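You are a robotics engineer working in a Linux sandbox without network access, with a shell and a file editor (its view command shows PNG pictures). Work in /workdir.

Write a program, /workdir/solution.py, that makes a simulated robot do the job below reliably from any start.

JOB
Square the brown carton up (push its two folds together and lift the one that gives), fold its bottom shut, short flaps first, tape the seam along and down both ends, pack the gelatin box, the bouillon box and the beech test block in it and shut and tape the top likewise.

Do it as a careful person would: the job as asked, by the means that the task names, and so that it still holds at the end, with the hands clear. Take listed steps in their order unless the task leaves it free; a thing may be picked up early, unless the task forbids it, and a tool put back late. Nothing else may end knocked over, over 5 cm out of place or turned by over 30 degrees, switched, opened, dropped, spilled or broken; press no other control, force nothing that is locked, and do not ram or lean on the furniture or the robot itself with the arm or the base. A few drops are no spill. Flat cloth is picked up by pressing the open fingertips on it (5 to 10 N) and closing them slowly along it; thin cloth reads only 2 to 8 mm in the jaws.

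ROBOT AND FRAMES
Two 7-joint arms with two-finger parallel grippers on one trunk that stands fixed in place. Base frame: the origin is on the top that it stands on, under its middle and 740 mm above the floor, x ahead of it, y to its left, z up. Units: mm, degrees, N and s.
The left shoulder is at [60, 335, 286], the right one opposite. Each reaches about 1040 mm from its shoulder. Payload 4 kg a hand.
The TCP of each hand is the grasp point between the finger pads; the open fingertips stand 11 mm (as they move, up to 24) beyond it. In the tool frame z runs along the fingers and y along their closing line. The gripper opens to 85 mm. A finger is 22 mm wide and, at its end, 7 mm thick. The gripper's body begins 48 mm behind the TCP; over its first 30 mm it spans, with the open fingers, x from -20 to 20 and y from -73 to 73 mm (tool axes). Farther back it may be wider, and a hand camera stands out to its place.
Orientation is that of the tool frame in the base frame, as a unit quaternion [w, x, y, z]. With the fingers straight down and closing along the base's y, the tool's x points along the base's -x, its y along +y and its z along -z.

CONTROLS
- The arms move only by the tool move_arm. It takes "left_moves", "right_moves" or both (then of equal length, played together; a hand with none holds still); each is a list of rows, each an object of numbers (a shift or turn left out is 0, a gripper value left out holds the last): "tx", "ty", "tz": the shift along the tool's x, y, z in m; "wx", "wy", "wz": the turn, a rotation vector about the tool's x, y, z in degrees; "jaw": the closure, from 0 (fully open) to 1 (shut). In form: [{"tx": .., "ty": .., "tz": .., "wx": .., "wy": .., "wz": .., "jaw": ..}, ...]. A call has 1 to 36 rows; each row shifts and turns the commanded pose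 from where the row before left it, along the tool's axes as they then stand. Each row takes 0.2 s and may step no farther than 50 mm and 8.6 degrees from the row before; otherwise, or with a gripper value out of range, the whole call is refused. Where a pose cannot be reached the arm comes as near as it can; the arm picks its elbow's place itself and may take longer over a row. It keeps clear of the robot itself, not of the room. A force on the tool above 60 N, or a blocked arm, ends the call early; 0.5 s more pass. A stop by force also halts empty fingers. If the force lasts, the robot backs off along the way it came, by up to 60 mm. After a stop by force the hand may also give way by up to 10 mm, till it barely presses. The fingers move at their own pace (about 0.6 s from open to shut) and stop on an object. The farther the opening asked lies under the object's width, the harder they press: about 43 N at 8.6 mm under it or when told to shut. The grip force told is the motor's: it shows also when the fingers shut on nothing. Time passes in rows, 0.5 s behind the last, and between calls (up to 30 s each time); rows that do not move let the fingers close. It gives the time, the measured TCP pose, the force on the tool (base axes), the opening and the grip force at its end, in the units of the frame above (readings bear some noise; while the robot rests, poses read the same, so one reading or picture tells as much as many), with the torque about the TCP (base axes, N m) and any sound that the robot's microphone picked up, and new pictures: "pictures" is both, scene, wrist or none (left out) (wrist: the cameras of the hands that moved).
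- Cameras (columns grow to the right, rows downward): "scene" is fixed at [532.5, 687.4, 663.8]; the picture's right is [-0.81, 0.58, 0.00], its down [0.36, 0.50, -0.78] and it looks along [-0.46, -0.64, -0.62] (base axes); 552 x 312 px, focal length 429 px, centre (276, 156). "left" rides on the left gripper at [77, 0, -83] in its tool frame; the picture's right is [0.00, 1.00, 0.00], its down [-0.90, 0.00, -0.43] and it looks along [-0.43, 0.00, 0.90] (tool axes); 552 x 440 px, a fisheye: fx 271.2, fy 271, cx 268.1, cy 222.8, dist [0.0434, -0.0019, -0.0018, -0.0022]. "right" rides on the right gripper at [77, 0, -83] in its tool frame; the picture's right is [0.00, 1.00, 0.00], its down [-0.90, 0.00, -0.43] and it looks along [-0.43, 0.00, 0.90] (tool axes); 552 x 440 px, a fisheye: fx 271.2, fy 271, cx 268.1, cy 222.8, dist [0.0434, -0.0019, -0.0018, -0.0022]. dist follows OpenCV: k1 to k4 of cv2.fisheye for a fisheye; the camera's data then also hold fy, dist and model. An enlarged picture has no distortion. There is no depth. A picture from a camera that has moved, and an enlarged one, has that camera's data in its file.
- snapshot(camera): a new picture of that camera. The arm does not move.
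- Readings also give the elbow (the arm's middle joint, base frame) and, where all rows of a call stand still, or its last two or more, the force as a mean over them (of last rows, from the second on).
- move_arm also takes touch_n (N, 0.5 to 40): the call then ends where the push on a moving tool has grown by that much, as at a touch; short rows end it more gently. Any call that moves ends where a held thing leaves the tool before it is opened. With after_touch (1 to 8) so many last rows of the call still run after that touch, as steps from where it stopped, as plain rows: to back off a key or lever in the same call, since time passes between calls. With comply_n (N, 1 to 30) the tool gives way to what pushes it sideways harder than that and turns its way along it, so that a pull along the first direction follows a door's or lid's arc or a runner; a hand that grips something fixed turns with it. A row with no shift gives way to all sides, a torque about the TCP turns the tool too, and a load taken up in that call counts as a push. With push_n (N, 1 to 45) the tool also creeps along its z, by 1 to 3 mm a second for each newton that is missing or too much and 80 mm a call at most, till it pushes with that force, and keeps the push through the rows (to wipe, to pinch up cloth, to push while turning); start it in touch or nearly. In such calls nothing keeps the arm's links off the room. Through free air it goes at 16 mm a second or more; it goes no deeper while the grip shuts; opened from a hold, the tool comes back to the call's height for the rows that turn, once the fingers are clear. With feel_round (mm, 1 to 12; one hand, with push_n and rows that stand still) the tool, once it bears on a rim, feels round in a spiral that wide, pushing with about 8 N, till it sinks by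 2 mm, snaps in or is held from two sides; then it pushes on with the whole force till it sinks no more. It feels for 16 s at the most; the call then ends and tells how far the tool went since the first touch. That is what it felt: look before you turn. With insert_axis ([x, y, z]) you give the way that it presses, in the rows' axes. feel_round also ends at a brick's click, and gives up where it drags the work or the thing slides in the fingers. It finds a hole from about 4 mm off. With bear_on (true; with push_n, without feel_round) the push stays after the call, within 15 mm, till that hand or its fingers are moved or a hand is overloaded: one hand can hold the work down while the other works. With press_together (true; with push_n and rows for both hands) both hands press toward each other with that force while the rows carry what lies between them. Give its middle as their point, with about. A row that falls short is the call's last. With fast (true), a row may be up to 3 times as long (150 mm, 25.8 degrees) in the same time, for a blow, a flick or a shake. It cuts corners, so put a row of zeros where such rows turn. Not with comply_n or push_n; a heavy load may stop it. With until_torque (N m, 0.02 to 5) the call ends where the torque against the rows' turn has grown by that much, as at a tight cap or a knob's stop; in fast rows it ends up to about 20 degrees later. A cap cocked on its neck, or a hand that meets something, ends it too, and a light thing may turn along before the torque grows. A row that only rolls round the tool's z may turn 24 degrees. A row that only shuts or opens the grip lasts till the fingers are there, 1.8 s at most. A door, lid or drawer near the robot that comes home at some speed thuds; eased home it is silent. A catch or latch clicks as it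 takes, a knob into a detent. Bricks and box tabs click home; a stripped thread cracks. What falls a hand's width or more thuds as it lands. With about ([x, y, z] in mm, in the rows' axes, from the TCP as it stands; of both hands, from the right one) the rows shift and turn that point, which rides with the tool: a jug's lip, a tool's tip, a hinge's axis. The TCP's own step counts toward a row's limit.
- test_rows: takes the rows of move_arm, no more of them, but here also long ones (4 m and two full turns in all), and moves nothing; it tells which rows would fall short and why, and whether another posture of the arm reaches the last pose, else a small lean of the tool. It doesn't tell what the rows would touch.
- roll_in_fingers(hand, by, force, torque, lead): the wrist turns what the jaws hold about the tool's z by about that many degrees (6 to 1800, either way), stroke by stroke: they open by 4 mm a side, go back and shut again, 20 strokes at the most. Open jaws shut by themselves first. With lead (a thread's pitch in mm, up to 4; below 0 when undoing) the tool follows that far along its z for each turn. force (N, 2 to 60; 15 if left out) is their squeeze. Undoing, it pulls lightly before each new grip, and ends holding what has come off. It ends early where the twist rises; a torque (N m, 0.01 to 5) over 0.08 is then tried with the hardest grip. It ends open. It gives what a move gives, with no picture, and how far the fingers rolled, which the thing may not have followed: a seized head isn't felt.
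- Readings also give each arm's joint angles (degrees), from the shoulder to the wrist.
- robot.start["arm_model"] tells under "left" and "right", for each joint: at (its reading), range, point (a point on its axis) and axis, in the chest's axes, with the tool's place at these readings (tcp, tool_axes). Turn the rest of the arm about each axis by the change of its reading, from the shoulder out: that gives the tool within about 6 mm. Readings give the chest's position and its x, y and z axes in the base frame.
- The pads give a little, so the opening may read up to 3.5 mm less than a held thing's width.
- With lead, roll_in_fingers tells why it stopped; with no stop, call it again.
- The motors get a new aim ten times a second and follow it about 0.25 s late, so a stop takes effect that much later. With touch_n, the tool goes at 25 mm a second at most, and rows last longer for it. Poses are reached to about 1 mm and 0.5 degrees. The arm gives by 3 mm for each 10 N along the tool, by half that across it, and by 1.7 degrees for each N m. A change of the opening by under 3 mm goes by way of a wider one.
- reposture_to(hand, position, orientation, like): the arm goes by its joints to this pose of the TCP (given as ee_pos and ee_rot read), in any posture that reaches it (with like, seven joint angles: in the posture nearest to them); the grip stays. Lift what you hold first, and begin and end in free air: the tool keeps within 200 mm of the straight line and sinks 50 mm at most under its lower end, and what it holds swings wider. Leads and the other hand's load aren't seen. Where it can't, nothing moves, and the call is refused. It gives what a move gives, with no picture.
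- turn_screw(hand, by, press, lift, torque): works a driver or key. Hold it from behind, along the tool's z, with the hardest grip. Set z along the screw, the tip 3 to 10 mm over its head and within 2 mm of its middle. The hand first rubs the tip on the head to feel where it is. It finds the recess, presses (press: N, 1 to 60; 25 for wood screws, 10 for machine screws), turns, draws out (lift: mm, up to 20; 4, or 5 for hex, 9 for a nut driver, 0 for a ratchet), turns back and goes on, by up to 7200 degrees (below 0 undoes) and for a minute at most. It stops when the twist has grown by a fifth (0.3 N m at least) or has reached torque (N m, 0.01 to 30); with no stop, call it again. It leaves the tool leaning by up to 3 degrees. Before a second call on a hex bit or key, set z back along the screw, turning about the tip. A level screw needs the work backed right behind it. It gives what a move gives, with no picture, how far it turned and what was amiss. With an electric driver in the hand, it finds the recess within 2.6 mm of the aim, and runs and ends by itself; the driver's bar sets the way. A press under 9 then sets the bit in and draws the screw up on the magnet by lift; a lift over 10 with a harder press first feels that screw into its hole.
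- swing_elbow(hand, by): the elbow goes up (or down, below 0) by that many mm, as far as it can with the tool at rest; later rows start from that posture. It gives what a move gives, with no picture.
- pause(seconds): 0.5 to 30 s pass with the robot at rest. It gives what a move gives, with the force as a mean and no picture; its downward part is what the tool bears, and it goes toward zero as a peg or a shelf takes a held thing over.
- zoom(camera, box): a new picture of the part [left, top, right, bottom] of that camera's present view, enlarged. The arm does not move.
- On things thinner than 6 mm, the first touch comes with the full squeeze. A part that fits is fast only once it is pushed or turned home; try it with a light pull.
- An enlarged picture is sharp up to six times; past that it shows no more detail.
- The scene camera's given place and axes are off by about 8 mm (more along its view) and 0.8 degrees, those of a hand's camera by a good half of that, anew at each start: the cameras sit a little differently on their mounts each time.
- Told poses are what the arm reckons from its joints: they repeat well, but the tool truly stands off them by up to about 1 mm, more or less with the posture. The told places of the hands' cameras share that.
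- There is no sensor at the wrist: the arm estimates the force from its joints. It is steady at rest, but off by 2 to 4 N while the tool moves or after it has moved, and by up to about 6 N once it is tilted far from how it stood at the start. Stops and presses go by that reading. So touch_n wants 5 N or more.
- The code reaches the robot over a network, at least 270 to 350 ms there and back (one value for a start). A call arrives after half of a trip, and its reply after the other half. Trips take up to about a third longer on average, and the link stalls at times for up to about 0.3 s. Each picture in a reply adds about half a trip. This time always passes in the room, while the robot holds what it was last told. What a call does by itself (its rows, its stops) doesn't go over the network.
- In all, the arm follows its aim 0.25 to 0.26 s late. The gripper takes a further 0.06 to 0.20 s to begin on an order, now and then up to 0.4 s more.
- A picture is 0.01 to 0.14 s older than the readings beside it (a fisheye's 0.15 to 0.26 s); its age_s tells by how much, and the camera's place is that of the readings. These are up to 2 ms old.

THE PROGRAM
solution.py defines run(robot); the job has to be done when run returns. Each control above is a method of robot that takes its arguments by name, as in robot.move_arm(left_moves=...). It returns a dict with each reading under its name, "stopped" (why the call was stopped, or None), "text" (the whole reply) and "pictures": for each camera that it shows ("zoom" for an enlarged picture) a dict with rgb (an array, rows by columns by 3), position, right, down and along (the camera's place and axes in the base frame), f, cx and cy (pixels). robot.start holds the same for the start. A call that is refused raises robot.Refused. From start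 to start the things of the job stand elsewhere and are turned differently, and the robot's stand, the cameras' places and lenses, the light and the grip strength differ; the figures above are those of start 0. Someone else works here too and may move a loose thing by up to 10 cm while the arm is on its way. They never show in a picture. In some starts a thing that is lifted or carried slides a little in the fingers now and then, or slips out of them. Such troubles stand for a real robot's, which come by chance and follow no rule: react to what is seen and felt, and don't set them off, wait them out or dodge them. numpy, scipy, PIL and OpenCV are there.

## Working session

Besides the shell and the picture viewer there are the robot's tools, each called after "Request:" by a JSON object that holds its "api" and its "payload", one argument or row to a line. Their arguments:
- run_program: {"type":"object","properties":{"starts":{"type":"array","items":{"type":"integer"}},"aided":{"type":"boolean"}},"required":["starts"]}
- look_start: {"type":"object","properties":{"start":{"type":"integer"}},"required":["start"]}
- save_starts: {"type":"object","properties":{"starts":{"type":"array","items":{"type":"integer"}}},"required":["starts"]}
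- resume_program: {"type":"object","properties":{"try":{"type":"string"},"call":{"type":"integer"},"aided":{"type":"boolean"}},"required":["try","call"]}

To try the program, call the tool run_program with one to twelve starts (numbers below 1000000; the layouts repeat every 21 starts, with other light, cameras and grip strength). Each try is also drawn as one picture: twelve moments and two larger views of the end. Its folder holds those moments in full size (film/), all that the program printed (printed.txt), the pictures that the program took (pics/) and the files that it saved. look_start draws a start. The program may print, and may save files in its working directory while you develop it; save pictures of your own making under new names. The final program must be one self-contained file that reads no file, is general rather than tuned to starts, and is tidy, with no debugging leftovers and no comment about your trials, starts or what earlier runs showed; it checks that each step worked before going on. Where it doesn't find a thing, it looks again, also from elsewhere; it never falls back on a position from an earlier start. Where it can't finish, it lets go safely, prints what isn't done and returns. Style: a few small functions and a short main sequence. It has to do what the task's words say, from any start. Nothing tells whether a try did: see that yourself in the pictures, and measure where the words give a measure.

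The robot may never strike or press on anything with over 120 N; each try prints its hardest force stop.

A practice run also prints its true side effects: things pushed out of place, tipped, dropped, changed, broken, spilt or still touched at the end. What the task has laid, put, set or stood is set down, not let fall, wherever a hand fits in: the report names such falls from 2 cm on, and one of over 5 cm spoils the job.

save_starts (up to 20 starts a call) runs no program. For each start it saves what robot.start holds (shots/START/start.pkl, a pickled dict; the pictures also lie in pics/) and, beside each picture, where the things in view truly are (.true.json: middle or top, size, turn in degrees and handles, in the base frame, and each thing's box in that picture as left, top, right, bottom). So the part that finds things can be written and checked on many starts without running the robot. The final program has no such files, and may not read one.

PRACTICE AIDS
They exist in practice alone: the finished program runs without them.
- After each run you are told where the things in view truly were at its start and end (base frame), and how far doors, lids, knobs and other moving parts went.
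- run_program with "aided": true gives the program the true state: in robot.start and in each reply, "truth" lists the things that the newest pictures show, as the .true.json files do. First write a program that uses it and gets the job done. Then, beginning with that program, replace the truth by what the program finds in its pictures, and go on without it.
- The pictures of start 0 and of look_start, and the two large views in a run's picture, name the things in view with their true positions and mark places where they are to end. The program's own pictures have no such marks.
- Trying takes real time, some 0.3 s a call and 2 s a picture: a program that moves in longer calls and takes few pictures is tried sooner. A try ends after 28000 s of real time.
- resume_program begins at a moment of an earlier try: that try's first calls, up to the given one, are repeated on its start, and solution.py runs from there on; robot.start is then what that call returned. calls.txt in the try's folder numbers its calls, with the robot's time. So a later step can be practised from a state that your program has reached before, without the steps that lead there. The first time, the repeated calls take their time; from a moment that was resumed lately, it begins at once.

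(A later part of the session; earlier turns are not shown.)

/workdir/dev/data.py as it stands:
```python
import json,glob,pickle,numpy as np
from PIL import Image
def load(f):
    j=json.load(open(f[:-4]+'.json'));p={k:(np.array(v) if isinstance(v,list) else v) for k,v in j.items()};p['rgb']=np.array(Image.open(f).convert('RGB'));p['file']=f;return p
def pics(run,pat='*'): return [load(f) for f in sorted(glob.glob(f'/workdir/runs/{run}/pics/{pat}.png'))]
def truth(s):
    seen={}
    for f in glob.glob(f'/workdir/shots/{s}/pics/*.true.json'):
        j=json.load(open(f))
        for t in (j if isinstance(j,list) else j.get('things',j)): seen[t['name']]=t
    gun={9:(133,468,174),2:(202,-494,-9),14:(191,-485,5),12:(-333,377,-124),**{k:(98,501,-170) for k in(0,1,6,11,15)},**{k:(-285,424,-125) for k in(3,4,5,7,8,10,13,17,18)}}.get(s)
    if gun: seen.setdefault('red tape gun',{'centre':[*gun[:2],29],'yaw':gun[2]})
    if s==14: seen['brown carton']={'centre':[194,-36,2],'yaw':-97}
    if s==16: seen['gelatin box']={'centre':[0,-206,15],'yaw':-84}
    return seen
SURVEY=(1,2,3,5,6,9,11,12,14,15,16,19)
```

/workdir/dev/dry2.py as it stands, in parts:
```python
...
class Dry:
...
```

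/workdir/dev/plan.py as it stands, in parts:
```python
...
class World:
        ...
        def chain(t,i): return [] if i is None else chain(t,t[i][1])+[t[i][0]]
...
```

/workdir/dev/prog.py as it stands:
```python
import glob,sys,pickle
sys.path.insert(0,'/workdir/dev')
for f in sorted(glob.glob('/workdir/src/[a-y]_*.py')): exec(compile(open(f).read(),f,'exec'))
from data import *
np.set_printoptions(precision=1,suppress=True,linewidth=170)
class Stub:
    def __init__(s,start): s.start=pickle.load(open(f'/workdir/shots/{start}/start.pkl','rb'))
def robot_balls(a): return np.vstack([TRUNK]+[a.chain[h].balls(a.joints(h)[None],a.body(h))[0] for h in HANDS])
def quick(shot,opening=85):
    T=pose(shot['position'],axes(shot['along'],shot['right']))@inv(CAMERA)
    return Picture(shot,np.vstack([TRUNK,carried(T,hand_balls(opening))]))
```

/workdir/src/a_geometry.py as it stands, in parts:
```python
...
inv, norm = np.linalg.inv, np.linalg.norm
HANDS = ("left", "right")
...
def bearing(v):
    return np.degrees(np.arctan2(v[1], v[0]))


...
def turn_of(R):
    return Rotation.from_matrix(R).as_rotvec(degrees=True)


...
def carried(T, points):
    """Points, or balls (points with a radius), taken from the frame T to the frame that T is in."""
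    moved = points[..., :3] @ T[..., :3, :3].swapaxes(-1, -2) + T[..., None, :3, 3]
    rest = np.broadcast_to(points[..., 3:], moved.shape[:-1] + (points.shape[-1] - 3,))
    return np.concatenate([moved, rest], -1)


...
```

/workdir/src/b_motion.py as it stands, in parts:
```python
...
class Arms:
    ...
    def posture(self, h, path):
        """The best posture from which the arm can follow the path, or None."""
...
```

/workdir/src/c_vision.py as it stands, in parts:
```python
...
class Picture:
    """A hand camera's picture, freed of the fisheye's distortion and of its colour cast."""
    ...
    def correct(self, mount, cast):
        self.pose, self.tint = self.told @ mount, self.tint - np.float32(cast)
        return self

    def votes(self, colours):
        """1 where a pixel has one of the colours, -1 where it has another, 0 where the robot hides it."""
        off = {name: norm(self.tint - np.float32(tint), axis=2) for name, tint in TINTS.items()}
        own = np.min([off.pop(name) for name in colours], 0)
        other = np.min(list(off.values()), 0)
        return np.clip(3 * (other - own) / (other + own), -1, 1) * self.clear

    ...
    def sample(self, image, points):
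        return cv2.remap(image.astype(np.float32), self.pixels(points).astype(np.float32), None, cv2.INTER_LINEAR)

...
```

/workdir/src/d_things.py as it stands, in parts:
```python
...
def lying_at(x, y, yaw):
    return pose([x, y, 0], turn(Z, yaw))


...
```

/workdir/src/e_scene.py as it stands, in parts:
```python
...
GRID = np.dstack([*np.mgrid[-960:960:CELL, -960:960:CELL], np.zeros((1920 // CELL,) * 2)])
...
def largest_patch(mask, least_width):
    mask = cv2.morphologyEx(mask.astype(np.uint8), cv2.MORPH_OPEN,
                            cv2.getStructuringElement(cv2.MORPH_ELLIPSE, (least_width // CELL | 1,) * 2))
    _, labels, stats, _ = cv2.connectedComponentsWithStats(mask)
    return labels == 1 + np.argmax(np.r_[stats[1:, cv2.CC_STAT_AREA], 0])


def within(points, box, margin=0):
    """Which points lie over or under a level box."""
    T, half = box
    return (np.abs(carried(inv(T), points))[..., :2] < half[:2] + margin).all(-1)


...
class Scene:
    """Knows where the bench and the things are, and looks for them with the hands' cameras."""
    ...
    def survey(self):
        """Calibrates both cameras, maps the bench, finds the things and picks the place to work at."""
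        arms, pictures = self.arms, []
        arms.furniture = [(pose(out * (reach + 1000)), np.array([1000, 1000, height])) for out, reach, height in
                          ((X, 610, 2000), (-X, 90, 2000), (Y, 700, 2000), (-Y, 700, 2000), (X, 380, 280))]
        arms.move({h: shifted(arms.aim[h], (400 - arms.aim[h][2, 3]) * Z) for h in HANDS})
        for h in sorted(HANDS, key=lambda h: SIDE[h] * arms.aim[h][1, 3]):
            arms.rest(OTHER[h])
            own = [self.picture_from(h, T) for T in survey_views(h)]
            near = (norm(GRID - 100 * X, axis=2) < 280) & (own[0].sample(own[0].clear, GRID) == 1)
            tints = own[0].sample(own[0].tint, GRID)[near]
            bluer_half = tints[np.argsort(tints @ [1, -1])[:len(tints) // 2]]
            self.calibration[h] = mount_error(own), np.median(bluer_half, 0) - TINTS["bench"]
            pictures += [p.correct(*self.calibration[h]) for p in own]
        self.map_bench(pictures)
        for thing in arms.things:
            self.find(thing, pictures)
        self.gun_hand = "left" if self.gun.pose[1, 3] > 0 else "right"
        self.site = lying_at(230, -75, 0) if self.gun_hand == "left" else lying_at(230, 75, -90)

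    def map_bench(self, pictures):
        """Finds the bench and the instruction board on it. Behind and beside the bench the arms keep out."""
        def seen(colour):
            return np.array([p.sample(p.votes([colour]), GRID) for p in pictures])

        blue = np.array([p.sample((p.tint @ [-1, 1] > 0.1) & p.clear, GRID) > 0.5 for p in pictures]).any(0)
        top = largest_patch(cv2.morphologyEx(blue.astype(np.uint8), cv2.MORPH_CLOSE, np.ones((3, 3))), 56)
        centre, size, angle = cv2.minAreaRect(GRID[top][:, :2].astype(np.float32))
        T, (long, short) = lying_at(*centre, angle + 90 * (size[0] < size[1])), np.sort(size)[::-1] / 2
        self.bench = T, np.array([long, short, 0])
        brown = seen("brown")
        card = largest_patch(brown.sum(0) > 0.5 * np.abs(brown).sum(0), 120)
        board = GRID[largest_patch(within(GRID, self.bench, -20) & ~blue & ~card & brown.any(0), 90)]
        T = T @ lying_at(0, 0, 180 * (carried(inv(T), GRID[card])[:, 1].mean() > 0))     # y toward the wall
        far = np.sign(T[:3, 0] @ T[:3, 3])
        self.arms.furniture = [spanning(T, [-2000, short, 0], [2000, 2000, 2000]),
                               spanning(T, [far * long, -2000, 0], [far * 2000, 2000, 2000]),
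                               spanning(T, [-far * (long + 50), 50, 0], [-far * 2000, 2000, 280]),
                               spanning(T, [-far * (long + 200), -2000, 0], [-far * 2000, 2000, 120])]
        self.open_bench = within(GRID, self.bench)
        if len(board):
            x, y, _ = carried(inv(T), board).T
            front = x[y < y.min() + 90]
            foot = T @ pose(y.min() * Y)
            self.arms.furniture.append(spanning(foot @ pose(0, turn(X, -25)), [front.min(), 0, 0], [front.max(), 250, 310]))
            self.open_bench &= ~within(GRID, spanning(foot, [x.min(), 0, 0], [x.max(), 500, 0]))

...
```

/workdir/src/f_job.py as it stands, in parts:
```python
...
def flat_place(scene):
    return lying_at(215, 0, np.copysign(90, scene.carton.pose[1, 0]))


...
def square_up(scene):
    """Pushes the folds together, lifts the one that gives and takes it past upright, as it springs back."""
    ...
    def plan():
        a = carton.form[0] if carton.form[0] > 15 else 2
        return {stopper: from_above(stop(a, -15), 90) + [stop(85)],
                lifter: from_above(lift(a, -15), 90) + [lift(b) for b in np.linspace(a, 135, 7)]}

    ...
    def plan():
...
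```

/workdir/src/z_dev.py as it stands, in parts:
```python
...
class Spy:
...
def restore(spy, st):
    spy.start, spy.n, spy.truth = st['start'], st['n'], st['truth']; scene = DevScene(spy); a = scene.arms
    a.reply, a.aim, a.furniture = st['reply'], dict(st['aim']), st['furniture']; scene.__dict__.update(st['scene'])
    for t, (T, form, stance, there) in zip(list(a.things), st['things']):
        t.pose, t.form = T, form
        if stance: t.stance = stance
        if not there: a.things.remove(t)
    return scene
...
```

Request:
{"api": "run_program", "payload": {
  "starts": [0,2,3,9,12,14,16,19],
  "aided": true
}}

```text
start 0: the program ran to its end; ended at 65 s after 19 calls; force stops 0; side effects: none; picture: runs/036_start0/film.png
truly, at the start (base frame, mm): brown carton middle [142.0, 80.0, 2.0], turned 90.0 degrees; gelatin box middle [57.0, -193.0, 15.0], turned -5.0 degrees; brown carton inside top [187.0, 80.0, 79.0], turned 90.0 degrees; bouillon box middle [163.0, -244.0, 16.0], turned 6.0 degrees; beech test block middle [262.0, -197.0, 18.0], turned 138.0 degrees; brown carton front bottom flap middle [231.0, 80.0, 2.0], turned to 0.0 degrees (shut 90.0, open 0.0); brown carton back bottom flap middle [231.0, 230.0, 11.0], turned to 0.0 degrees (shut 90.0, open 0.0); brown carton left bottom flap middle [227.0, 45.0, 8.0], turned to 0.0 degrees (shut 90.0, open 0.0); brown carton right bottom flap middle [227.0, 265.0, 4.0], turned to -0.0 degrees (shut 90.0, open 0.0)
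truly, at the end (base frame, mm): gelatin box middle [57.0, -193.0, 15.0], turned -5.0 degrees; brown carton inside top [187.0, 80.0, 79.0], turned 90.0 degrees; bouillon box middle [163.0, -244.0, 16.0], turned 6.0 degrees; beech test block middle [262.0, -197.0, 18.0], turned 138.0 degrees; brown carton right bottom flap middle [227.0, 265.0, 4.0], turned to -0.0 degrees (shut 90.0, open 0.0); brown carton back bottom flap middle [231.0, 230.0, 11.0], turned to 0.0 degrees (shut 90.0, open 0.0); brown carton left bottom flap middle [227.0, 45.0, 8.0], turned to 0.0 degrees (shut 90.0, open 0.0)
truly, parts that move: brown carton front bottom flap turns from 90 (shut) to 0 (open) degrees: 0 at the start, 0 to 0 on the way, 0 at the end; brown carton back bottom flap turns from 90 (shut) to 0 (open) degrees: 0 at the start, 0 to 0 on the way, 0 at the end; brown carton left bottom flap turns from 90 (shut) to 0 (open) degrees: 0 at the start, 0 to 0 on the way, 0 at the end; brown carton right bottom flap turns from 90 (shut) to 0 (open) degrees: -0 at the start, -0 to -0 on the way, -0 at the end; brown carton back wall turns from 90 (shut) to 0 (open) degrees: 178 at the start, 178 to 178 on the way, 178 at the end; brown carton left wall turns from 90 (shut) to 0 (open) degrees: 2 at the start, 2 to 2 on the way, 2 at the end; brown carton right wall turns from 90 (shut) to 0 (open) degrees: 2 at the start, 2 to 2 on the way, 2 at the end; brown carton back top flap turns from 90 (shut) to 0 (open) degrees: 0 at the start, 0 to 0 on the way, 0 at the end
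reached 1 call 19 clock 64 real 99

start 2: the program ran to its end; ended at 67 s after 19 calls; force stops 0; side effects: none; picture: runs/036_start2/film.png
truly, at the start (base frame, mm): brown carton middle [164.0, -35.0, 2.0], turned -85.0 degrees; gelatin box middle [317.0, 240.0, 15.0], turned 72.0 degrees; brown carton inside top [120.0, -39.0, 79.0], turned -85.0 degrees; bouillon box middle [62.0, 139.0, 16.0], turned 95.0 degrees; beech test block middle [119.0, 230.0, 18.0], turned 38.0 degrees; carton leaflet middle [514.0, -6.0, 133.0], turned -89.0 degrees; brown carton front top flap middle [253.0, -27.0, 2.0], turned to 0.0 degrees (shut 90.0, open 0.0); brown carton left top flap middle [246.0, 8.0, 8.0], turned to 0.0 degrees (shut 90.0, open 0.0); brown carton back top flap middle [266.0, -176.0, 11.0], turned to 0.0 degrees (shut 90.0, open 0.0); brown carton left wall middle [161.0, 0.0, 8.0], turned to 2.0 degrees (shut 90.0, open 0.0); brown carton back wall middle [177.0, -184.0, 11.0], turned to 178.0 degrees (shut 90.0, open 0.0); brown carton left bottom flap middle [76.0, -8.0, 8.0], turned to 0.0 degrees (shut 90.0, open 0.0)
truly, at the end (base frame, mm): gelatin box middle [317.0, 240.0, 15.0], turned 72.0 degrees; brown carton inside top [120.0, -39.0, 79.0], turned -85.0 degrees; bouillon box middle [62.0, 139.0, 16.0], turned 95.0 degrees; beech test block middle [119.0, 230.0, 18.0], turned 38.0 degrees; carton leaflet middle [514.0, -6.0, 133.0], turned -89.0 degrees; red tape gun middle [202.0, -494.0, 29.0], turned -9.0 degrees; brown carton left top flap middle [246.0, 8.0, 8.0], turned to 0.0 degrees (shut 90.0, open 0.0); brown carton front top flap middle [253.0, -27.0, 2.0], turned to 0.0 degrees (shut 90.0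, open 0.0); brown carton left wall middle [161.0, 0.0, 8.0], turned to 2.0 degrees (shut 90.0, open 0.0); brown carton back top flap middle [266.0, -176.0, 11.0], turned to 0.0 degrees (shut 90.0, open 0.0)
truly, parts that move: brown carton front top flap turns from 90 (shut) to 0 (open) degrees: 0 at the start, 0 to 0 on the way, 0 at the end; brown carton left top flap turns from 90 (shut) to 0 (open) degrees: 0 at the start, 0 to 0 on the way, 0 at the end; brown carton back top flap turns from 90 (shut) to 0 (open) degrees: 0 at the start, 0 to 0 on the way, 0 at the end; brown carton left wall turns from 90 (shut) to 0 (open) degrees: 2 at the start, 2 to 2 on the way, 2 at the end; brown carton back wall turns from 90 (shut) to 0 (open) degrees: 178 at the start, 178 to 178 on the way, 178 at the end; brown carton left bottom flap turns from 90 (shut) to 0 (open) degrees: 0 at the start, 0 to 0 on the way, 0 at the end; brown carton back bottom flap turns from 90 (shut) to 0 (open) degrees: 0 at the start, 0 to 0 on the way, 0 at the end; brown carton front bottom flap turns from 90 (shut) to 0 (open) degrees: 0 at the start, 0 to 0 on the way, 0 at the end
reached 1 call 19 clock 66 real 106

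start 3: the program ran to its end; ended at 64 s after 19 calls; force stops 0; side effects: none; picture: runs/036_start3/film.png
truly, at the start (base frame, mm): brown carton middle [44.0, 157.0, 2.0], turned 135.0 degrees; gelatin box middle [281.0, -80.0, 15.0], turned -57.0 degrees; brown carton inside top [75.0, 189.0, 79.0], turned 135.0 degrees; bouillon box middle [110.0, -178.0, 16.0], turned 50.0 degrees; beech test block middle [321.0, 47.0, 18.0], turned -176.0 degrees; brown carton left bottom flap middle [129.0, 192.0, 8.0], turned to 0.0 degrees (shut 90.0, open 0.0); brown carton left wall middle [69.0, 132.0, 8.0], turned to 2.0 degrees (shut 90.0, open 0.0)
truly, at the end (base frame, mm): brown carton middle [44.0, 157.0, 2.0], turned 135.0 degrees; gelatin box middle [281.0, -80.0, 15.0], turned -57.0 degrees; brown carton inside top [75.0, 189.0, 79.0], turned 135.0 degrees; bouillon box middle [110.0, -178.0, 16.0], turned 50.0 degrees; beech test block middle [321.0, 47.0, 18.0], turned -176.0 degrees; blue drive gear middle [543.0, -469.0, 12.0], turned 155.0 degrees; brown carton left bottom flap middle [129.0, 192.0, 8.0], turned to 0.0 degrees (shut 90.0, open 0.0); brown carton front bottom flap middle [107.0, 220.0, 2.0], turned to 0.0 degrees (shut 90.0, open 0.0)
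truly, parts that move: brown carton left bottom flap turns from 90 (shut) to 0 (open) degrees: 0 at the start, 0 to 0 on the way, 0 at the end; brown carton left wall turns from 90 (shut) to 0 (open) degrees: 2 at the start, 2 to 2 on the way, 2 at the end; brown carton front bottom flap turns from 90 (shut) to 0 (open) degrees: 0 at the start, 0 to 0 on the way, 0 at the end; brown carton left top flap turns from 90 (shut) to 0 (open) degrees: 0 at the start, 0 to 0 on the way, 0 at the end; brown carton back bottom flap turns from 90 (shut) to 0 (open) degrees: 0 at the start, 0 to 0 on the way, 0 at the end
reached 1 call 19 clock 63 real 105

start 9: the program ran to its end; ended at 68 s after 19 calls; force stops 0; side effects: none; picture: runs/036_start9/film.png
truly, at the start (base frame, mm): brown carton middle [161.0, 107.0, 2.0], turned 100.0 degrees; gelatin box middle [69.0, -103.0, 15.0], turned -72.0 degrees; brown carton inside top [205.0, 115.0, 79.0], turned 100.0 degrees; bouillon box middle [207.0, -64.0, 16.0], turned 19.0 degrees; beech test block middle [209.0, -168.0, 18.0], turned 39.0 degrees; brown carton back bottom flap middle [224.0, 270.0, 11.0], turned to 0.0 degrees (shut 90.0, open 0.0); brown carton front bottom flap middle [249.0, 122.0, 2.0], turned to 0.0 degrees (shut 90.0, open 0.0); brown carton left bottom flap middle [251.0, 87.0, 8.0], turned to 0.0 degrees (shut 90.0, open 0.0); brown carton back wall middle [136.0, 255.0, 11.0], turned to 178.0 degrees (shut 90.0, open 0.0); brown carton left wall middle [167.0, 73.0, 8.0], turned to 2.0 degrees (shut 90.0, open 0.0)
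truly, at the end (base frame, mm): brown carton middle [161.0, 107.0, 2.0], turned 100.0 degrees; gelatin box middle [69.0, -103.0, 15.0], turned -72.0 degrees; brown carton inside top [205.0, 115.0, 79.0], turned 100.0 degrees; bouillon box middle [207.0, -64.0, 16.0], turned 19.0 degrees; beech test block middle [209.0, -168.0, 18.0], turned 39.0 degrees; brown carton left bottom flap middle [251.0, 87.0, 8.0], turned to 0.0 degrees (shut 90.0, open 0.0); brown carton front bottom flap middle [249.0, 122.0, 2.0], turned to 0.0 degrees (shut 90.0, open 0.0); brown carton back bottom flap middle [224.0, 270.0, 11.0], turned to 0.0 degrees (shut 90.0, open 0.0); brown carton left wall middle [167.0, 73.0, 8.0], turned to 2.0 degrees (shut 90.0, open 0.0); brown carton back wall middle [136.0, 255.0, 11.0], turned to 178.0 degrees (shut 90.0, open 0.0)
truly, parts that move: brown carton back bottom flap turns from 90 (shut) to 0 (open) degrees: 0 at the start, 0 to 0 on the way, 0 at the end; brown carton front bottom flap turns from 90 (shut) to 0 (open) degrees: 0 at the start, 0 to 0 on the way, 0 at the end; brown carton left bottom flap turns from 90 (shut) to 0 (open) degrees: 0 at the start, 0 to 0 on the way, 0 at the end; brown carton back wall turns from 90 (shut) to 0 (open) degrees: 178 at the start, 178 to 178 on the way, 178 at the end; brown carton left wall turns from 90 (shut) to 0 (open) degrees: 2 at the start, 2 to 2 on the way, 2 at the end; brown carton left top flap turns from 90 (shut) to 0 (open) degrees: 0 at the start, 0 to 0 on the way, 0 at the end; brown carton front top flap turns from 90 (shut) to 0 (open) degrees: 0 at the start, 0 to 0 on the way, 0 at the end; brown carton back top flap turns from 90 (shut) to 0 (open) degrees: 0 at the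 start, 0 to 0 on the way, 0 at the end
reached 1 call 19 clock 67 real 110

start 12: the program ran to its end; ended at 62 s after 19 calls; force stops 0; side effects: none; picture: runs/036_start12/film.png
truly, at the start (base frame, mm): brown carton middle [99.0, 123.0, 2.0], turned 123.0 degrees; gelatin box middle [85.0, -157.0, 15.0], turned 148.0 degrees; brown carton inside top [137.0, 147.0, 79.0], turned 123.0 degrees; bouillon box middle [300.0, -28.0, 16.0], turned 61.0 degrees; beech test block middle [194.0, -123.0, 18.0], turned 129.0 degrees; brown carton left bottom flap middle [190.0, 140.0, 8.0], turned to 0.0 degrees (shut 90.0, open 0.0); brown carton front bottom flap middle [174.0, 172.0, 2.0], turned to 0.0 degrees (shut 90.0, open 0.0); brown carton left wall middle [119.0, 94.0, 8.0], turned to 2.0 degrees (shut 90.0, open 0.0); brown carton back bottom flap middle [92.0, 297.0, 11.0], turned to 0.0 degrees (shut 90.0, open 0.0)
truly, at the end (base frame, mm): brown carton middle [99.0, 123.0, 2.0], turned 123.0 degrees; gelatin box middle [85.0, -157.0, 15.0], turned 148.0 degrees; brown carton inside top [137.0, 147.0, 79.0], turned 123.0 degrees; bouillon box middle [300.0, -28.0, 16.0], turned 61.0 degrees; beech test block middle [194.0, -123.0, 18.0], turned 129.0 degrees; brown carton left bottom flap middle [190.0, 140.0, 8.0], turned to 0.0 degrees (shut 90.0, open 0.0); brown carton front bottom flap middle [174.0, 172.0, 2.0], turned to 0.0 degrees (shut 90.0, open 0.0); blue drive gear middle [543.0, -469.0, 12.0], turned 155.0 degrees; brown carton left wall middle [119.0, 94.0, 8.0], turned to 2.0 degrees (shut 90.0, open 0.0)
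truly, parts that move: brown carton left bottom flap turns from 90 (shut) to 0 (open) degrees: 0 at the start, 0 to 0 on the way, 0 at the end; brown carton front bottom flap turns from 90 (shut) to 0 (open) degrees: 0 at the start, 0 to 0 on the way, 0 at the end; brown carton left wall turns from 90 (shut) to 0 (open) degrees: 2 at the start, 2 to 2 on the way, 2 at the end; brown carton back bottom flap turns from 90 (shut) to 0 (open) degrees: 0 at the start, 0 to 0 on the way, 0 at the end; brown carton left top flap turns from 90 (shut) to 0 (open) degrees: 0 at the start, 0 to 0 on the way, 0 at the end; brown carton back wall turns from 90 (shut) to 0 (open) degrees: 178 at the start, 178 to 178 on the way, 178 at the end; brown carton front top flap turns from 90 (shut) to 0 (open) degrees: 0 at the start, 0 to 0 on the way, 0 at the end
reached 1 call 19 clock 62 real 103

start 14: the program ran to its end; ended at 63 s after 19 calls; force stops 0; side effects: none; picture: runs/036_start14/film.png
truly, at the start (base frame, mm): gelatin box middle [201.0, 306.0, 15.0], turned 56.0 degrees; brown carton inside top [150.0, -30.0, 79.0], turned -97.0 degrees; bouillon box middle [180.0, 178.0, 16.0], turned 1.0 degrees; beech test block middle [13.0, 237.0, 18.0], turned -160.0 degrees; carton leaflet middle [484.0, 3.0, 133.0], turned -98.0 degrees; brown carton left top flap middle [283.0, -11.0, 8.0], turned to 0.0 degrees (shut 90.0, open 0.0); brown carton front top flap middle [283.0, -47.0, 2.0], turned to 0.0 degrees (shut 90.0, open 0.0); brown carton left wall middle [199.0, -1.0, 8.0], turned to 2.0 degrees (shut 90.0, open 0.0); brown carton back top flap middle [264.0, -196.0, 11.0], turned to 0.0 degrees (shut 90.0, open 0.0); brown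 carton left bottom flap middle [115.0, 10.0, 8.0], turned to 0.0 degrees (shut 90.0, open 0.0); brown carton front bottom flap middle [106.0, -24.0, 2.0], turned to 0.0 degrees (shut 90.0, open 0.0); brown carton back wall middle [176.0, -184.0, 11.0], turned to 178.0 degrees (shut 90.0, open 0.0); blue drive gear middle [198.0, 765.0, 12.0], turned -70.0 degrees; brown carton back bottom flap middle [87.0, -173.0, 11.0], turned to 0.0 degrees (shut 90.0, open 0.0)
truly, at the end (base frame, mm): brown carton middle [194.0, -36.0, 2.0], turned -97.0 degrees; gelatin box middle [201.0, 306.0, 15.0], turned 56.0 degrees; brown carton inside top [150.0, -30.0, 79.0], turned -97.0 degrees; bouillon box middle [180.0, 178.0, 16.0], turned 1.0 degrees; beech test block middle [13.0, 237.0, 18.0], turned -160.0 degrees; carton leaflet middle [484.0, 3.0, 133.0], turned -98.0 degrees; red tape gun middle [191.0, -485.0, 29.0], turned 5.0 degrees; brown carton left top flap middle [283.0, -11.0, 8.0], turned to 0.0 degrees (shut 90.0, open 0.0); brown carton left wall middle [199.0, -1.0, 8.0], turned to 2.0 degrees (shut 90.0, open 0.0); brown carton front top flap middle [283.0, -47.0, 2.0], turned to 0.0 degrees (shut 90.0, open 0.0); brown carton back top flap middle [264.0, -196.0, 11.0], turned to 0.0 degrees (shut 90.0, open 0.0)
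truly, parts that move: brown carton left top flap turns from 90 (shut) to 0 (open) degrees: 0 at the start, 0 to 0 on the way, 0 at the end; brown carton front top flap turns from 90 (shut) to 0 (open) degrees: 0 at the start, 0 to 0 on the way, 0 at the end; brown carton left wall turns from 90 (shut) to 0 (open) degrees: 2 at the start, 2 to 2 on the way, 2 at the end; brown carton back top flap turns from 90 (shut) to 0 (open) degrees: 0 at the start, 0 to 0 on the way, 0 at the end; brown carton left bottom flap turns from 90 (shut) to 0 (open) degrees: 0 at the start, 0 to 0 on the way, 0 at the end; brown carton front bottom flap turns from 90 (shut) to 0 (open) degrees: 0 at the start, 0 to 0 on the way, 0 at the end; brown carton back wall turns from 90 (shut) to 0 (open) degrees: 178 at the start, 178 to 178 on the way, 178 at the end; brown carton back bottom flap turns from 90 (shut) to 0 (open) degrees: 0 at the start, 0 to 0 on the way, 0 at the end
reached 1 call 19 clock 62 real 100

start 16: the program ran to its end; ended at 64 s after 19 calls; force stops 0; side effects: none; picture: runs/036_start16/film.png
truly, at the start (base frame, mm): brown carton middle [140.0, 23.0, 2.0], turned 86.0 degrees; brown carton inside top [185.0, 21.0, 79.0], turned 86.0 degrees; bouillon box middle [110.0, -172.0, 16.0], turned -171.0 degrees; beech test block middle [253.0, -210.0, 18.0], turned -85.0 degrees; brown carton front bottom flap middle [229.0, 18.0, 2.0], turned to 0.0 degrees (shut 90.0, open 0.0); brown carton left bottom flap middle [223.0, -17.0, 8.0], turned to 0.0 degrees (shut 90.0, open 0.0); brown carton back bottom flap middle [238.0, 167.0, 11.0], turned to 0.0 degrees (shut 90.0, open 0.0); brown carton left wall middle [138.0,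 -12.0, 8.0], turned to 2.0 degrees (shut 90.0, open 0.0); brown carton back wall middle [150.0, 173.0, 11.0], turned to 178.0 degrees (shut 90.0, open 0.0)
truly, at the end (base frame, mm): brown carton middle [140.0, 23.0, 2.0], turned 86.0 degrees; gelatin box middle [0.0, -206.0, 15.0], turned -84.0 degrees; brown carton inside top [185.0, 21.0, 79.0], turned 86.0 degrees; bouillon box middle [110.0, -172.0, 16.0], turned -171.0 degrees; beech test block middle [253.0, -210.0, 18.0], turned -85.0 degrees; brown carton left bottom flap middle [223.0, -17.0, 8.0], turned to 0.0 degrees (shut 90.0, open 0.0); brown carton front bottom flap middle [229.0, 18.0, 2.0], turned to 0.0 degrees (shut 90.0, open 0.0); brown carton left wall middle [138.0, -12.0, 8.0], turned to 2.0 degrees (shut 90.0, open 0.0)
truly, parts that move: brown carton front bottom flap turns from 90 (shut) to 0 (open) degrees: 0 at the start, 0 to 0 on the way, 0 at the end; brown carton left bottom flap turns from 90 (shut) to 0 (open) degrees: 0 at the start, 0 to 0 on the way, 0 at the end; brown carton back bottom flap turns from 90 (shut) to 0 (open) degrees: 0 at the start, 0 to 0 on the way, 0 at the end; brown carton left wall turns from 90 (shut) to 0 (open) degrees: 2 at the start, 2 to 2 on the way, 2 at the end; brown carton back wall turns from 90 (shut) to 0 (open) degrees: 178 at the start, 178 to 178 on the way, 178 at the end; brown carton back top flap turns from 90 (shut) to 0 (open) degrees: 0 at the start, 0 to 0 on the way, 0 at the end; brown carton front top flap turns from 90 (shut) to 0 (open) degrees: 0 at the start, 0 to 0 on the way, 0 at the end; brown carton left top flap turns from 90 (shut) to 0 (open) degrees: 0 at the start, 0 to 0 on the way, 0 at the end
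reached 1 call 19 clock 63 real 98

start 19: the program ran to its end; ended at 62 s after 19 calls; force stops 0; side effects: none; picture: runs/036_start19/film.png
truly, at the start (base frame, mm): brown carton middle [28.0, 149.0, 2.0], turned 140.0 degrees; gelatin box middle [92.0, -200.0, 15.0], turned -104.0 degrees; brown carton inside top [57.0, 183.0, 79.0], turned 140.0 degrees; bouillon box middle [175.0, 42.0, 16.0], turned 169.0 degrees; beech test block middle [331.0, -95.0, 18.0], turned 170.0 degrees; brown carton left bottom flap middle [110.0, 191.0, 8.0], turned to 0.0 degrees (shut 90.0, open 0.0); brown carton left wall middle [55.0, 126.0, 8.0], turned to 2.0 degrees (shut 90.0, open 0.0); brown carton front bottom flap middle [85.0, 217.0, 2.0], turned to 0.0 degrees (shut 90.0, open 0.0); brown carton left top flap middle [0.0, 61.0, 8.0], turned to 0.0 degrees (shut 90.0, open 0.0)
truly, at the end (base frame, mm): gelatin box middle [92.0, -200.0, 15.0], turned -104.0 degrees; brown carton inside top [57.0, 183.0, 79.0], turned 140.0 degrees; bouillon box middle [175.0, 42.0, 16.0], turned 169.0 degrees; beech test block middle [331.0, -95.0, 18.0], turned 170.0 degrees; blue drive gear middle [542.0, -469.0, 12.0], turned 155.0 degrees; brown carton left bottom flap middle [110.0, 191.0, 8.0], turned to 0.0 degrees (shut 90.0, open 0.0)
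truly, parts that move: brown carton left bottom flap turns from 90 (shut) to 0 (open) degrees: 0 at the start, 0 to 0 on the way, 0 at the end; brown carton left wall turns from 90 (shut) to 0 (open) degrees: 2 at the start, 2 to 2 on the way, 2 at the end; brown carton front bottom flap turns from 90 (shut) to 0 (open) degrees: 0 at the start, 0 to 0 on the way, 0 at the end; brown carton left top flap turns from 90 (shut) to 0 (open) degrees: 0 at the start, 0 to 0 on the way, 0 at the end
reached 1 call 19 clock 62 real 106
```

```bash
cd /workdir; for d in runs/036*; do echo $d; grep "^see" $d/log.txt | sed 's/\[[0-9, ]*\] ok/ok/; s/ at .* ERR/ ERR/; s/true form.*//' | cut -c5-; done; python3 - <<'E'
import sys;sys.path.insert(0,'/workdir/dev')
from prog import *
for d in sorted(glob.glob('runs/036*')):
    st=pickle.load(open(d+'/state01.pkl','rb'));c=st['scene']['calibration'];b=st['scene']['bench'];l=st['furniture'][-1]
    print(d[9:],*[np.r_[c[h][0][:3,3],turn_of(c[h][0][:3,:3])] for h in HANDS],b[0][:2,3],round(bearing(b[0][:3,0]),1),b[1][:2],l[0][:2,3],l[1][0].round())
E
python3 dev/dry2.py '036*' 1
```

```text
runs/036_start0
carton ok=True q=[0.87, 0.35] 1.4s ERR [752.  -80.5] 90.3 
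tape gun ok=True q=[0.8, -0.21] 1.0s ERR [4.9 1.2] -1.0 
gelatin box ok=True q=[0.89, 0.0] 0.9s ERR [ 0.6 -1. ] -0.5 
bouillon box ok=True q=[0.76, 0.0] 0.9s ERR [-0.1 -0.5] -0.8 
beech test block ok=True q=[0.86, 0.0] 1.0s ERR [0.  0.7] 1.2 
runs/036_start12
carton ok=True q=[0.99, 0.04] 1.6s ERR [2.1 1.2] 0.0 
tape gun ok=True q=[0.76, -0.11] 1.1s at [-298.4  458.1] -127.2 []
gelatin box ok=True q=[0.89, 0.0] 1.0s ERR [-0.6 -1. ] -0.5 
bouillon box ok=True q=[0.83, 0.0] 1.0s ERR [-0.9  0.6] 1.2 
beech test block ok=True q=[0.84, 0.0] 1.0s ERR [0.3 0.4] 0.2 
runs/036_start14
carton ok=True q=[0.65, 0.14] 1.5s ERR [-104.5  433.6] -5.5 
tape gun ok=True q=[0.7, -0.03] 1.1s ERR [-1.6  1.3] -0.5 
gelatin box ok=True q=[0.79, 0.0] 1.0s ERR [-0.5 -1. ] 0.2 
bouillon box ok=True q=[0.71, 0.0] 0.9s ERR [ 1. -0.] -0.0 
beech test block ok=True q=[0.81, 0.0] 1.0s ERR [-1.6 -1.5] -0.5 
runs/036_start16
carton ok=True q=[0.98, 0.0] 1.6s ERR [0.2 0.7] 0.2 
tape gun ok=True q=[0.8, -0.07] 1.0s ERR [1.9 3.5] 0.0 
gelatin box ok=True q=[0.85, 0.0] 0.9s ERR [ 2.  -0.2] 2.0 
bouillon box ok=True q=[0.79, 0.0] 1.0s ERR [-0.3  1.1] 1.5 
beech test block ok=True q=[0.82, 0.0] 0.9s ERR [-0.5  0.5] -0.5 
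runs/036_start19
carton ok=True q=[0.98, 0.0] 1.6s ERR [2.2 2.1] 0.3 
tape gun ok=True q=[0.76, -0.13] 1.0s at [-292.2  527.3] -129.8 []
gelatin box ok=True q=[0.89, 0.0] 1.0s ERR [ 0.6 -0.4] 1.0 
bouillon box ok=True q=[0.71, 0.0] 1.0s ERR [-0.6  0.4] 1.2 
beech test block ok=True q=[0.84, 0.0] 1.0s ERR [-1.  -0.2] -0.0 
runs/036_start2
carton ok=True q=[0.92, 0.06] 1.5s ERR [766.  180.4] 87.2 
tape gun ok=True q=[0.67, -0.05] 1.0s ERR [2.4 0.7] -2.0 
gelatin box ok=True q=[0.81, 0.01] 1.0s ERR [ 1.1 -0.2] -0.3 
bouillon box ok=True q=[0.8, 0.0] 0.9s ERR [-0.2 -2. ] 1.3 
beech test block ok=True q=[0.79, 0.0] 0.9s ERR [-0.6 -0.8] -3.0 
runs/036_start3
carton ok=True q=[0.53, 0.14] 1.6s ERR [ 71.4 436.3] 179.0 
tape gun ok=True q=[0.74, -0.09] 1.0s at [-246.9  502.1] -124.5 []
gelatin box ok=True q=[0.88, 0.0] 1.0s ERR [-0.5 -0.8] -0.3 
bouillon box ok=True q=[0.84, 0.0] 1.0s ERR [-0.6  1.5] 1.3 
beech test block ok=True q=[0.83, 0.0] 1.0s ERR [-0.9  1.1] -0.3 
runs/036_start9
carton ok=True q=[0.97, 0.05] 1.5s ERR [2.2 0.1] -0.8 
tape gun ok=True q=[0.84, -0.19] 1.1s ERR [5.8 2. ] 0.3 
gelatin box ok=True q=[0.88, 0.0] 1.0s ERR [-1.   0.3] 1.0 
bouillon box ok=True q=[0.72, 0.0] 1.0s ERR [-0. -0.] -0.8 
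beech test block ok=True q=[0.82, 0.0] 1.0s ERR [ 0.8 -0.6] 0.8 
start0 [-2.6 -4.   0.9  0.   0.2  0.3] [-0.1  3.  -8.6 -0.4 -0.2 -0.4] [-24. 260.] 90.0 [692. 360.] [ 85.2 156. ] 188.0
start12 [-2.6 -2.  -3.6  0.   0.7  0.1] [-0.1 -1.2 -4.   0.1 -0.4 -0.5] [-143.5  115.2] 134.5 [614.9 363.9] [-309.7  -40.6] 235.0
start14 [-1.8 -1.8  0.7 -0.1  0.2  0.1] [ 0.5 -3.7 -0.7 -0.4  0.2 -0.5] [ 280. -132.] 90.0 [612. 360.] [ 210.8 -104. ] 184.0
start16 [-1.8 -1.7 -6.1 -0.4 -0.1  0.3] [ 1.   5.1 -1.8 -0.1  0.2 -0.3] [-24. 260.] 90.0 [692. 360.] [-258.8  148. ] 204.0
start19 [ 1.4 -0.6 -8.2 -0.2 -0.  -0.2] [-1.7  5.3  3.6 -0.2  0.4  0.1] [-146.  114.] 135.0 [608.1 362. ] [-376.4  -28.4] 240.0
start2 [ 5.3  0.  -3.5  0.2  0.4  0.3] [ 2.3 -1.7 -1.  -0.5 -0.3 -0.3] [ 280. -132.] 90.0 [612. 360.] [ 218.8 -112. ] 184.0
start3 [-1.  -3.2 -0.6  0.3 -0.2 -0.5] [ 1.8  2.3 -4.9 -0.1 -0.1 -0.6] [-142.  118.] 135.0 [608.1 362. ] [-46.4 177.6] 187.0
start9 [ 2.6  1.1 -8.6 -0.6 -0.1 -0.2] [ 3.4  5.9  0.5  0.2 -0.2 -0.8] [-24. 188.] 90.0 [612. 360.] [-274.8  148. ] 196.0
/workdir/runs/036_start0 FAILED 4 bring the carton within reach Failed('no arm can reach the flat carton')
reached 4 call 70 clock 181 real 6
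  #27 t=82 l[  24. -216.   50.] F[1 0 1] w=54  !!!! gap 4
   #28 t=85 l[  24. -216.   24.] F[1 0 1] w=54  !!!! gap 5
   #29 t=86 l[  24. -216.   24.] F[1 0 1] w=62.0  !!!! gap 4
   #30 t=88 l[  24. -216.  134.] F[1 0 1] w=62.0  !!!! gap 5
/workdir/runs/036_start12 FAILED 5 square the carton up Failed('the left arm cannot reach [226. 211. 113.]')
reached 5 call 75 clock 207 real 7
  #27 t=80 l[  24. -216.   50.] F[-1  1  2] w=54  !!!! gap 4
   #28 t=83 l[  24. -216.   24.] F[-1  1  2] w=54  !!!! gap 5
   #29 t=84 l[  24. -216.   24.] F[-1  1  2] w=62.0  !!!! gap 4
   #30 t=86 l[  24. -216.  134.] F[-1  1  2] w=62.0  !!!! gap 5
/workdir/runs/036_start14 FAILED 4 bring the carton within reach Failed('no arm can reach the flat carton')
reached 4 call 59 clock 156 real 5
/workdir/runs/036_start16 FAILED 2 move the bouillon box out of the way Failed('the left arm cannot reach [-72. -96. 142.]')
reached 2 call 25 clock 79 real 1
/workdir/runs/036_start19 FAILED 5 square the carton up Failed('the left arm cannot reach [226. 211. 113.]')
reached 5 call 81 clock 223 real 12
/workdir/runs/036_start2 FAILED 4 bring the carton within reach Failed('no arm can reach the flat carton')
reached 4 call 66 clock 177 real 8
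/workdir/runs/036_start3 FAILED 4 bring the carton within reach Failed('no arm can reach the flat carton')
reached 4 call 57 clock 147 real 4
  #39 t=109 l[  24. -216.   52.] F[-2 -1 -1] w=46  !!!! gap 5
   #40 t=112 l[  24. -216.   26.] F[-2 -1 -1] w=46  !!!! gap 6
   #41 t=113 l[  24. -216.   26.] F[-2 -1 -1] w=54.0  !!!! gap 6
   #42 t=115 l[  24. -216.  136.] F[-2 -1 -1] w=54.0  !!!! gap 7
/workdir/runs/036_start9 FAILED 5 square the carton up Failed('the left arm cannot reach [226. 211. 113.]')
reached 5 call 86 clock 241 real 9
  #66 t=190 l[ -24. -240.   55.] F[-1  2  0] w=60  !!!! gap 6
   #67 t=192 l[ -24. -240.   29.] F[-1  2  0] w=60  !!!! gap 6
   #68 t=193 l[ -24. -240.   29.] F[-1  2  0] w=68.0  !!!! gap 6
```

```bash
cd /workdir; python3 - <<'E'
s=open('src/e_scene.py').read()
i=s.index('        def seen(colour):');j=s.index('        centre, size, angle = cv2.minAreaRect')
s=s[:i]+'''        def share(masks):
            seen = np.sum([p.sample(mask & p.clear, GRID) for p, mask in zip(pictures, masks)], 0)
            return seen / np.maximum(looks, 1)

        looks = np.sum([p.sample(p.clear, GRID) for p in pictures], 0)
        blue, brown = share(p.tint @ [-1, 1] > 0.1 for p in pictures), share(p.votes(["brown"]) > 0 for p in pictures)
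        top = largest_patch(cv2.morphologyEx(np.uint8(blue > 0.5), cv2.MORPH_CLOSE, np.ones((3, 3))), 40)
'''+s[j:]
i=s.index('        brown = seen("brown")');j=s.index('        T = T @ lying_at(0, 0, 180')
s=s[:i]+'''        card = largest_patch(within(GRID, self.bench) & (brown > 0.7), 120)
        board = GRID[largest_patch(within(GRID, self.bench, -20) & (blue < 0.1) & (looks > 0.9) & ~card, 90)]
'''+s[j:]
s=s.replace('''        self.map_bench(pictures)
        for thing in arms.things:''','''        self.take_stock(pictures)

    def take_stock(self, pictures):
        self.map_bench(pictures)
        for thing in self.arms.things:''')
open('src/e_scene.py','w').write(s)
E
cat > dev/resurvey.py <<'E'
import sys;sys.path.insert(0,'/workdir/dev')
from dry2 import *
from PIL import Image
def shots(d,cal,ns=None):
    out=[]
    for f in ([f'{d}/shot{n:03d}.pkl' for n in ns] if ns else sorted(glob.glob(d+'/shot*.pkl'))[:8]):
        h,shot,balls=pickle.load(open(f,'rb'));p=Picture(shot,balls).correct(*cal[h]);p.shot=shot;p.h=h;out.append(p)
    return out
if __name__=='__main__':
  for d in sorted(glob.glob('/workdir/runs/'+sys.argv[1])):
    st=pickle.load(open(d+'/state01.pkl','rb'));sc=Scene(Spy(Dry(st['start'],st['reply'])));sc.take_stock(shots(d,st['scene']['calibration']))
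    b=sc.bench;l=sc.arms.furniture[-1];D=inv(st['things'][0][0])@sc.carton.pose
    print(d[-8:],b[0][:2,3],round(bearing(b[0][:3,0]),1),b[1][:2],carried(l[0],l[1]*np.array([[-1,-1,-1],[1,-1,-1]]))[:,:2].ravel(),'carton',D[:2,3],round(bearing(D[:3,0]),1),sc.carton.form)
    if len(sys.argv)>2:
        st['furniture']=sc.arms.furniture;st['scene'].update(bench=sc.bench,open_bench=sc.open_bench);pickle.dump(st,open(d+'/state01.pkl','wb'))
E
python3 dev/resurvey.py '036*' save
cat > /tmp/t.py <<'E'
import sys;sys.path.insert(0,'/workdir/dev')
from dry2 import *
st=pickle.load(open('/workdir/runs/036_start9/state01.pkl','rb'));sc=restore(Spy(Dry(st['start'],st['reply'])),st);a=sc.arms
sc.carton.pose=flat_place(sc)
def ap(thing,plan):
    for T in plan()['left']: print(T[:3,3],norm(T[:3]@[0,0,-310,1]-a.chain['left'].points[1]).round(),a.posture('left',[T]))
    sys.exit()
sc.approach=ap;square_up(sc)
E
python3 /tmp/t.py
```

```text
6_start0 [-24. 264.] 90.0 [688. 352.] [-152.  112. -152.  392.] carton [2.  1.5] -0.0 [-0.2  0.8  0. ]
_start12 [-142.3  114.2] 134.1 [610.8 357. ] [ -19.2  -85.1 -346.1  252.2] carton [2.1 1.2] 0.0 [-1.   3.4 -0.8]
_start14 [ 276. -204.] 90.0 [676. 356.] [ 368.  216.  368. -200.] carton [ 2.3 -1.1] -0.3 [-0.6 -0.4  3.4]
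_start16 [-24. 264.] 90.0 [688. 352.] [-88. -64. -88. 352.] carton [0.2 0.7] 0.2 [-0.6  0.   3.8]
_start19 [-220.9  195.4] 134.1 [723.5 356.6] [ -82.5  -76.3 -417.3  268.8] carton [2.2 2.1] 0.3 [0.9 0.  3.8]
6_start2 [ 276.1 -169.6] 90.8 [646.2 353.1] [ 418.8  199.6  424.6 -217.2] carton [1.4 0.3] 0.3 [-0.2 -0.4  4.9]
6_start3 [-236.4  213. ] 134.4 [745.4 355.7] [ -83.7 -132.9 -408.3  198.6] carton [1.8 0.4] 0.5 [-0.2  2.6  0.4]
6_start9 [-24. 264.] 90.0 [688. 352.] [-96. -48. -96. 344.] carton [2.2 0.1] -0.8 [-0.6  4.1 -1.9]
[226.4 211.3 113.5] 367.0 [ -12.8   38.   -45.2  122.1   10.7   58.3 -130.1]
[226.4 211.3  23.5] 356.0 [  -7.2   50.9  -37.7  124.4   20.6   44.3 -135.2]
[226.4 196.3  23.5] 361.0 [  -5.3   51.4  -38.4  123.4   20.    44.4 -136.9]
[221.9 185.6  71.6] 355.0 [ -17.7   51.3  -55.8  124.2   23.6   51.  -142.5]
[219.2 153.5 114.5] 365.0 [ -18.6   46.9  -61.1  122.2   15.9   53.7 -139.3]
[219.2 104.3 149.6] 429.0 [  44.8   29.1   11.1  111.7  -20.9   70.6 -112.3]
[219.2  41.4 166.3] 571.0 [  65.7   49.3   20.2   81.   -15.   102.3 -143.2]
[219.2 -16.5 156.4] 631.0 [  68.3   58.8   21.4   64.9  -18.8  112.9 -149.5]
[219.2 -65.9 125.6] 679.0 None
```

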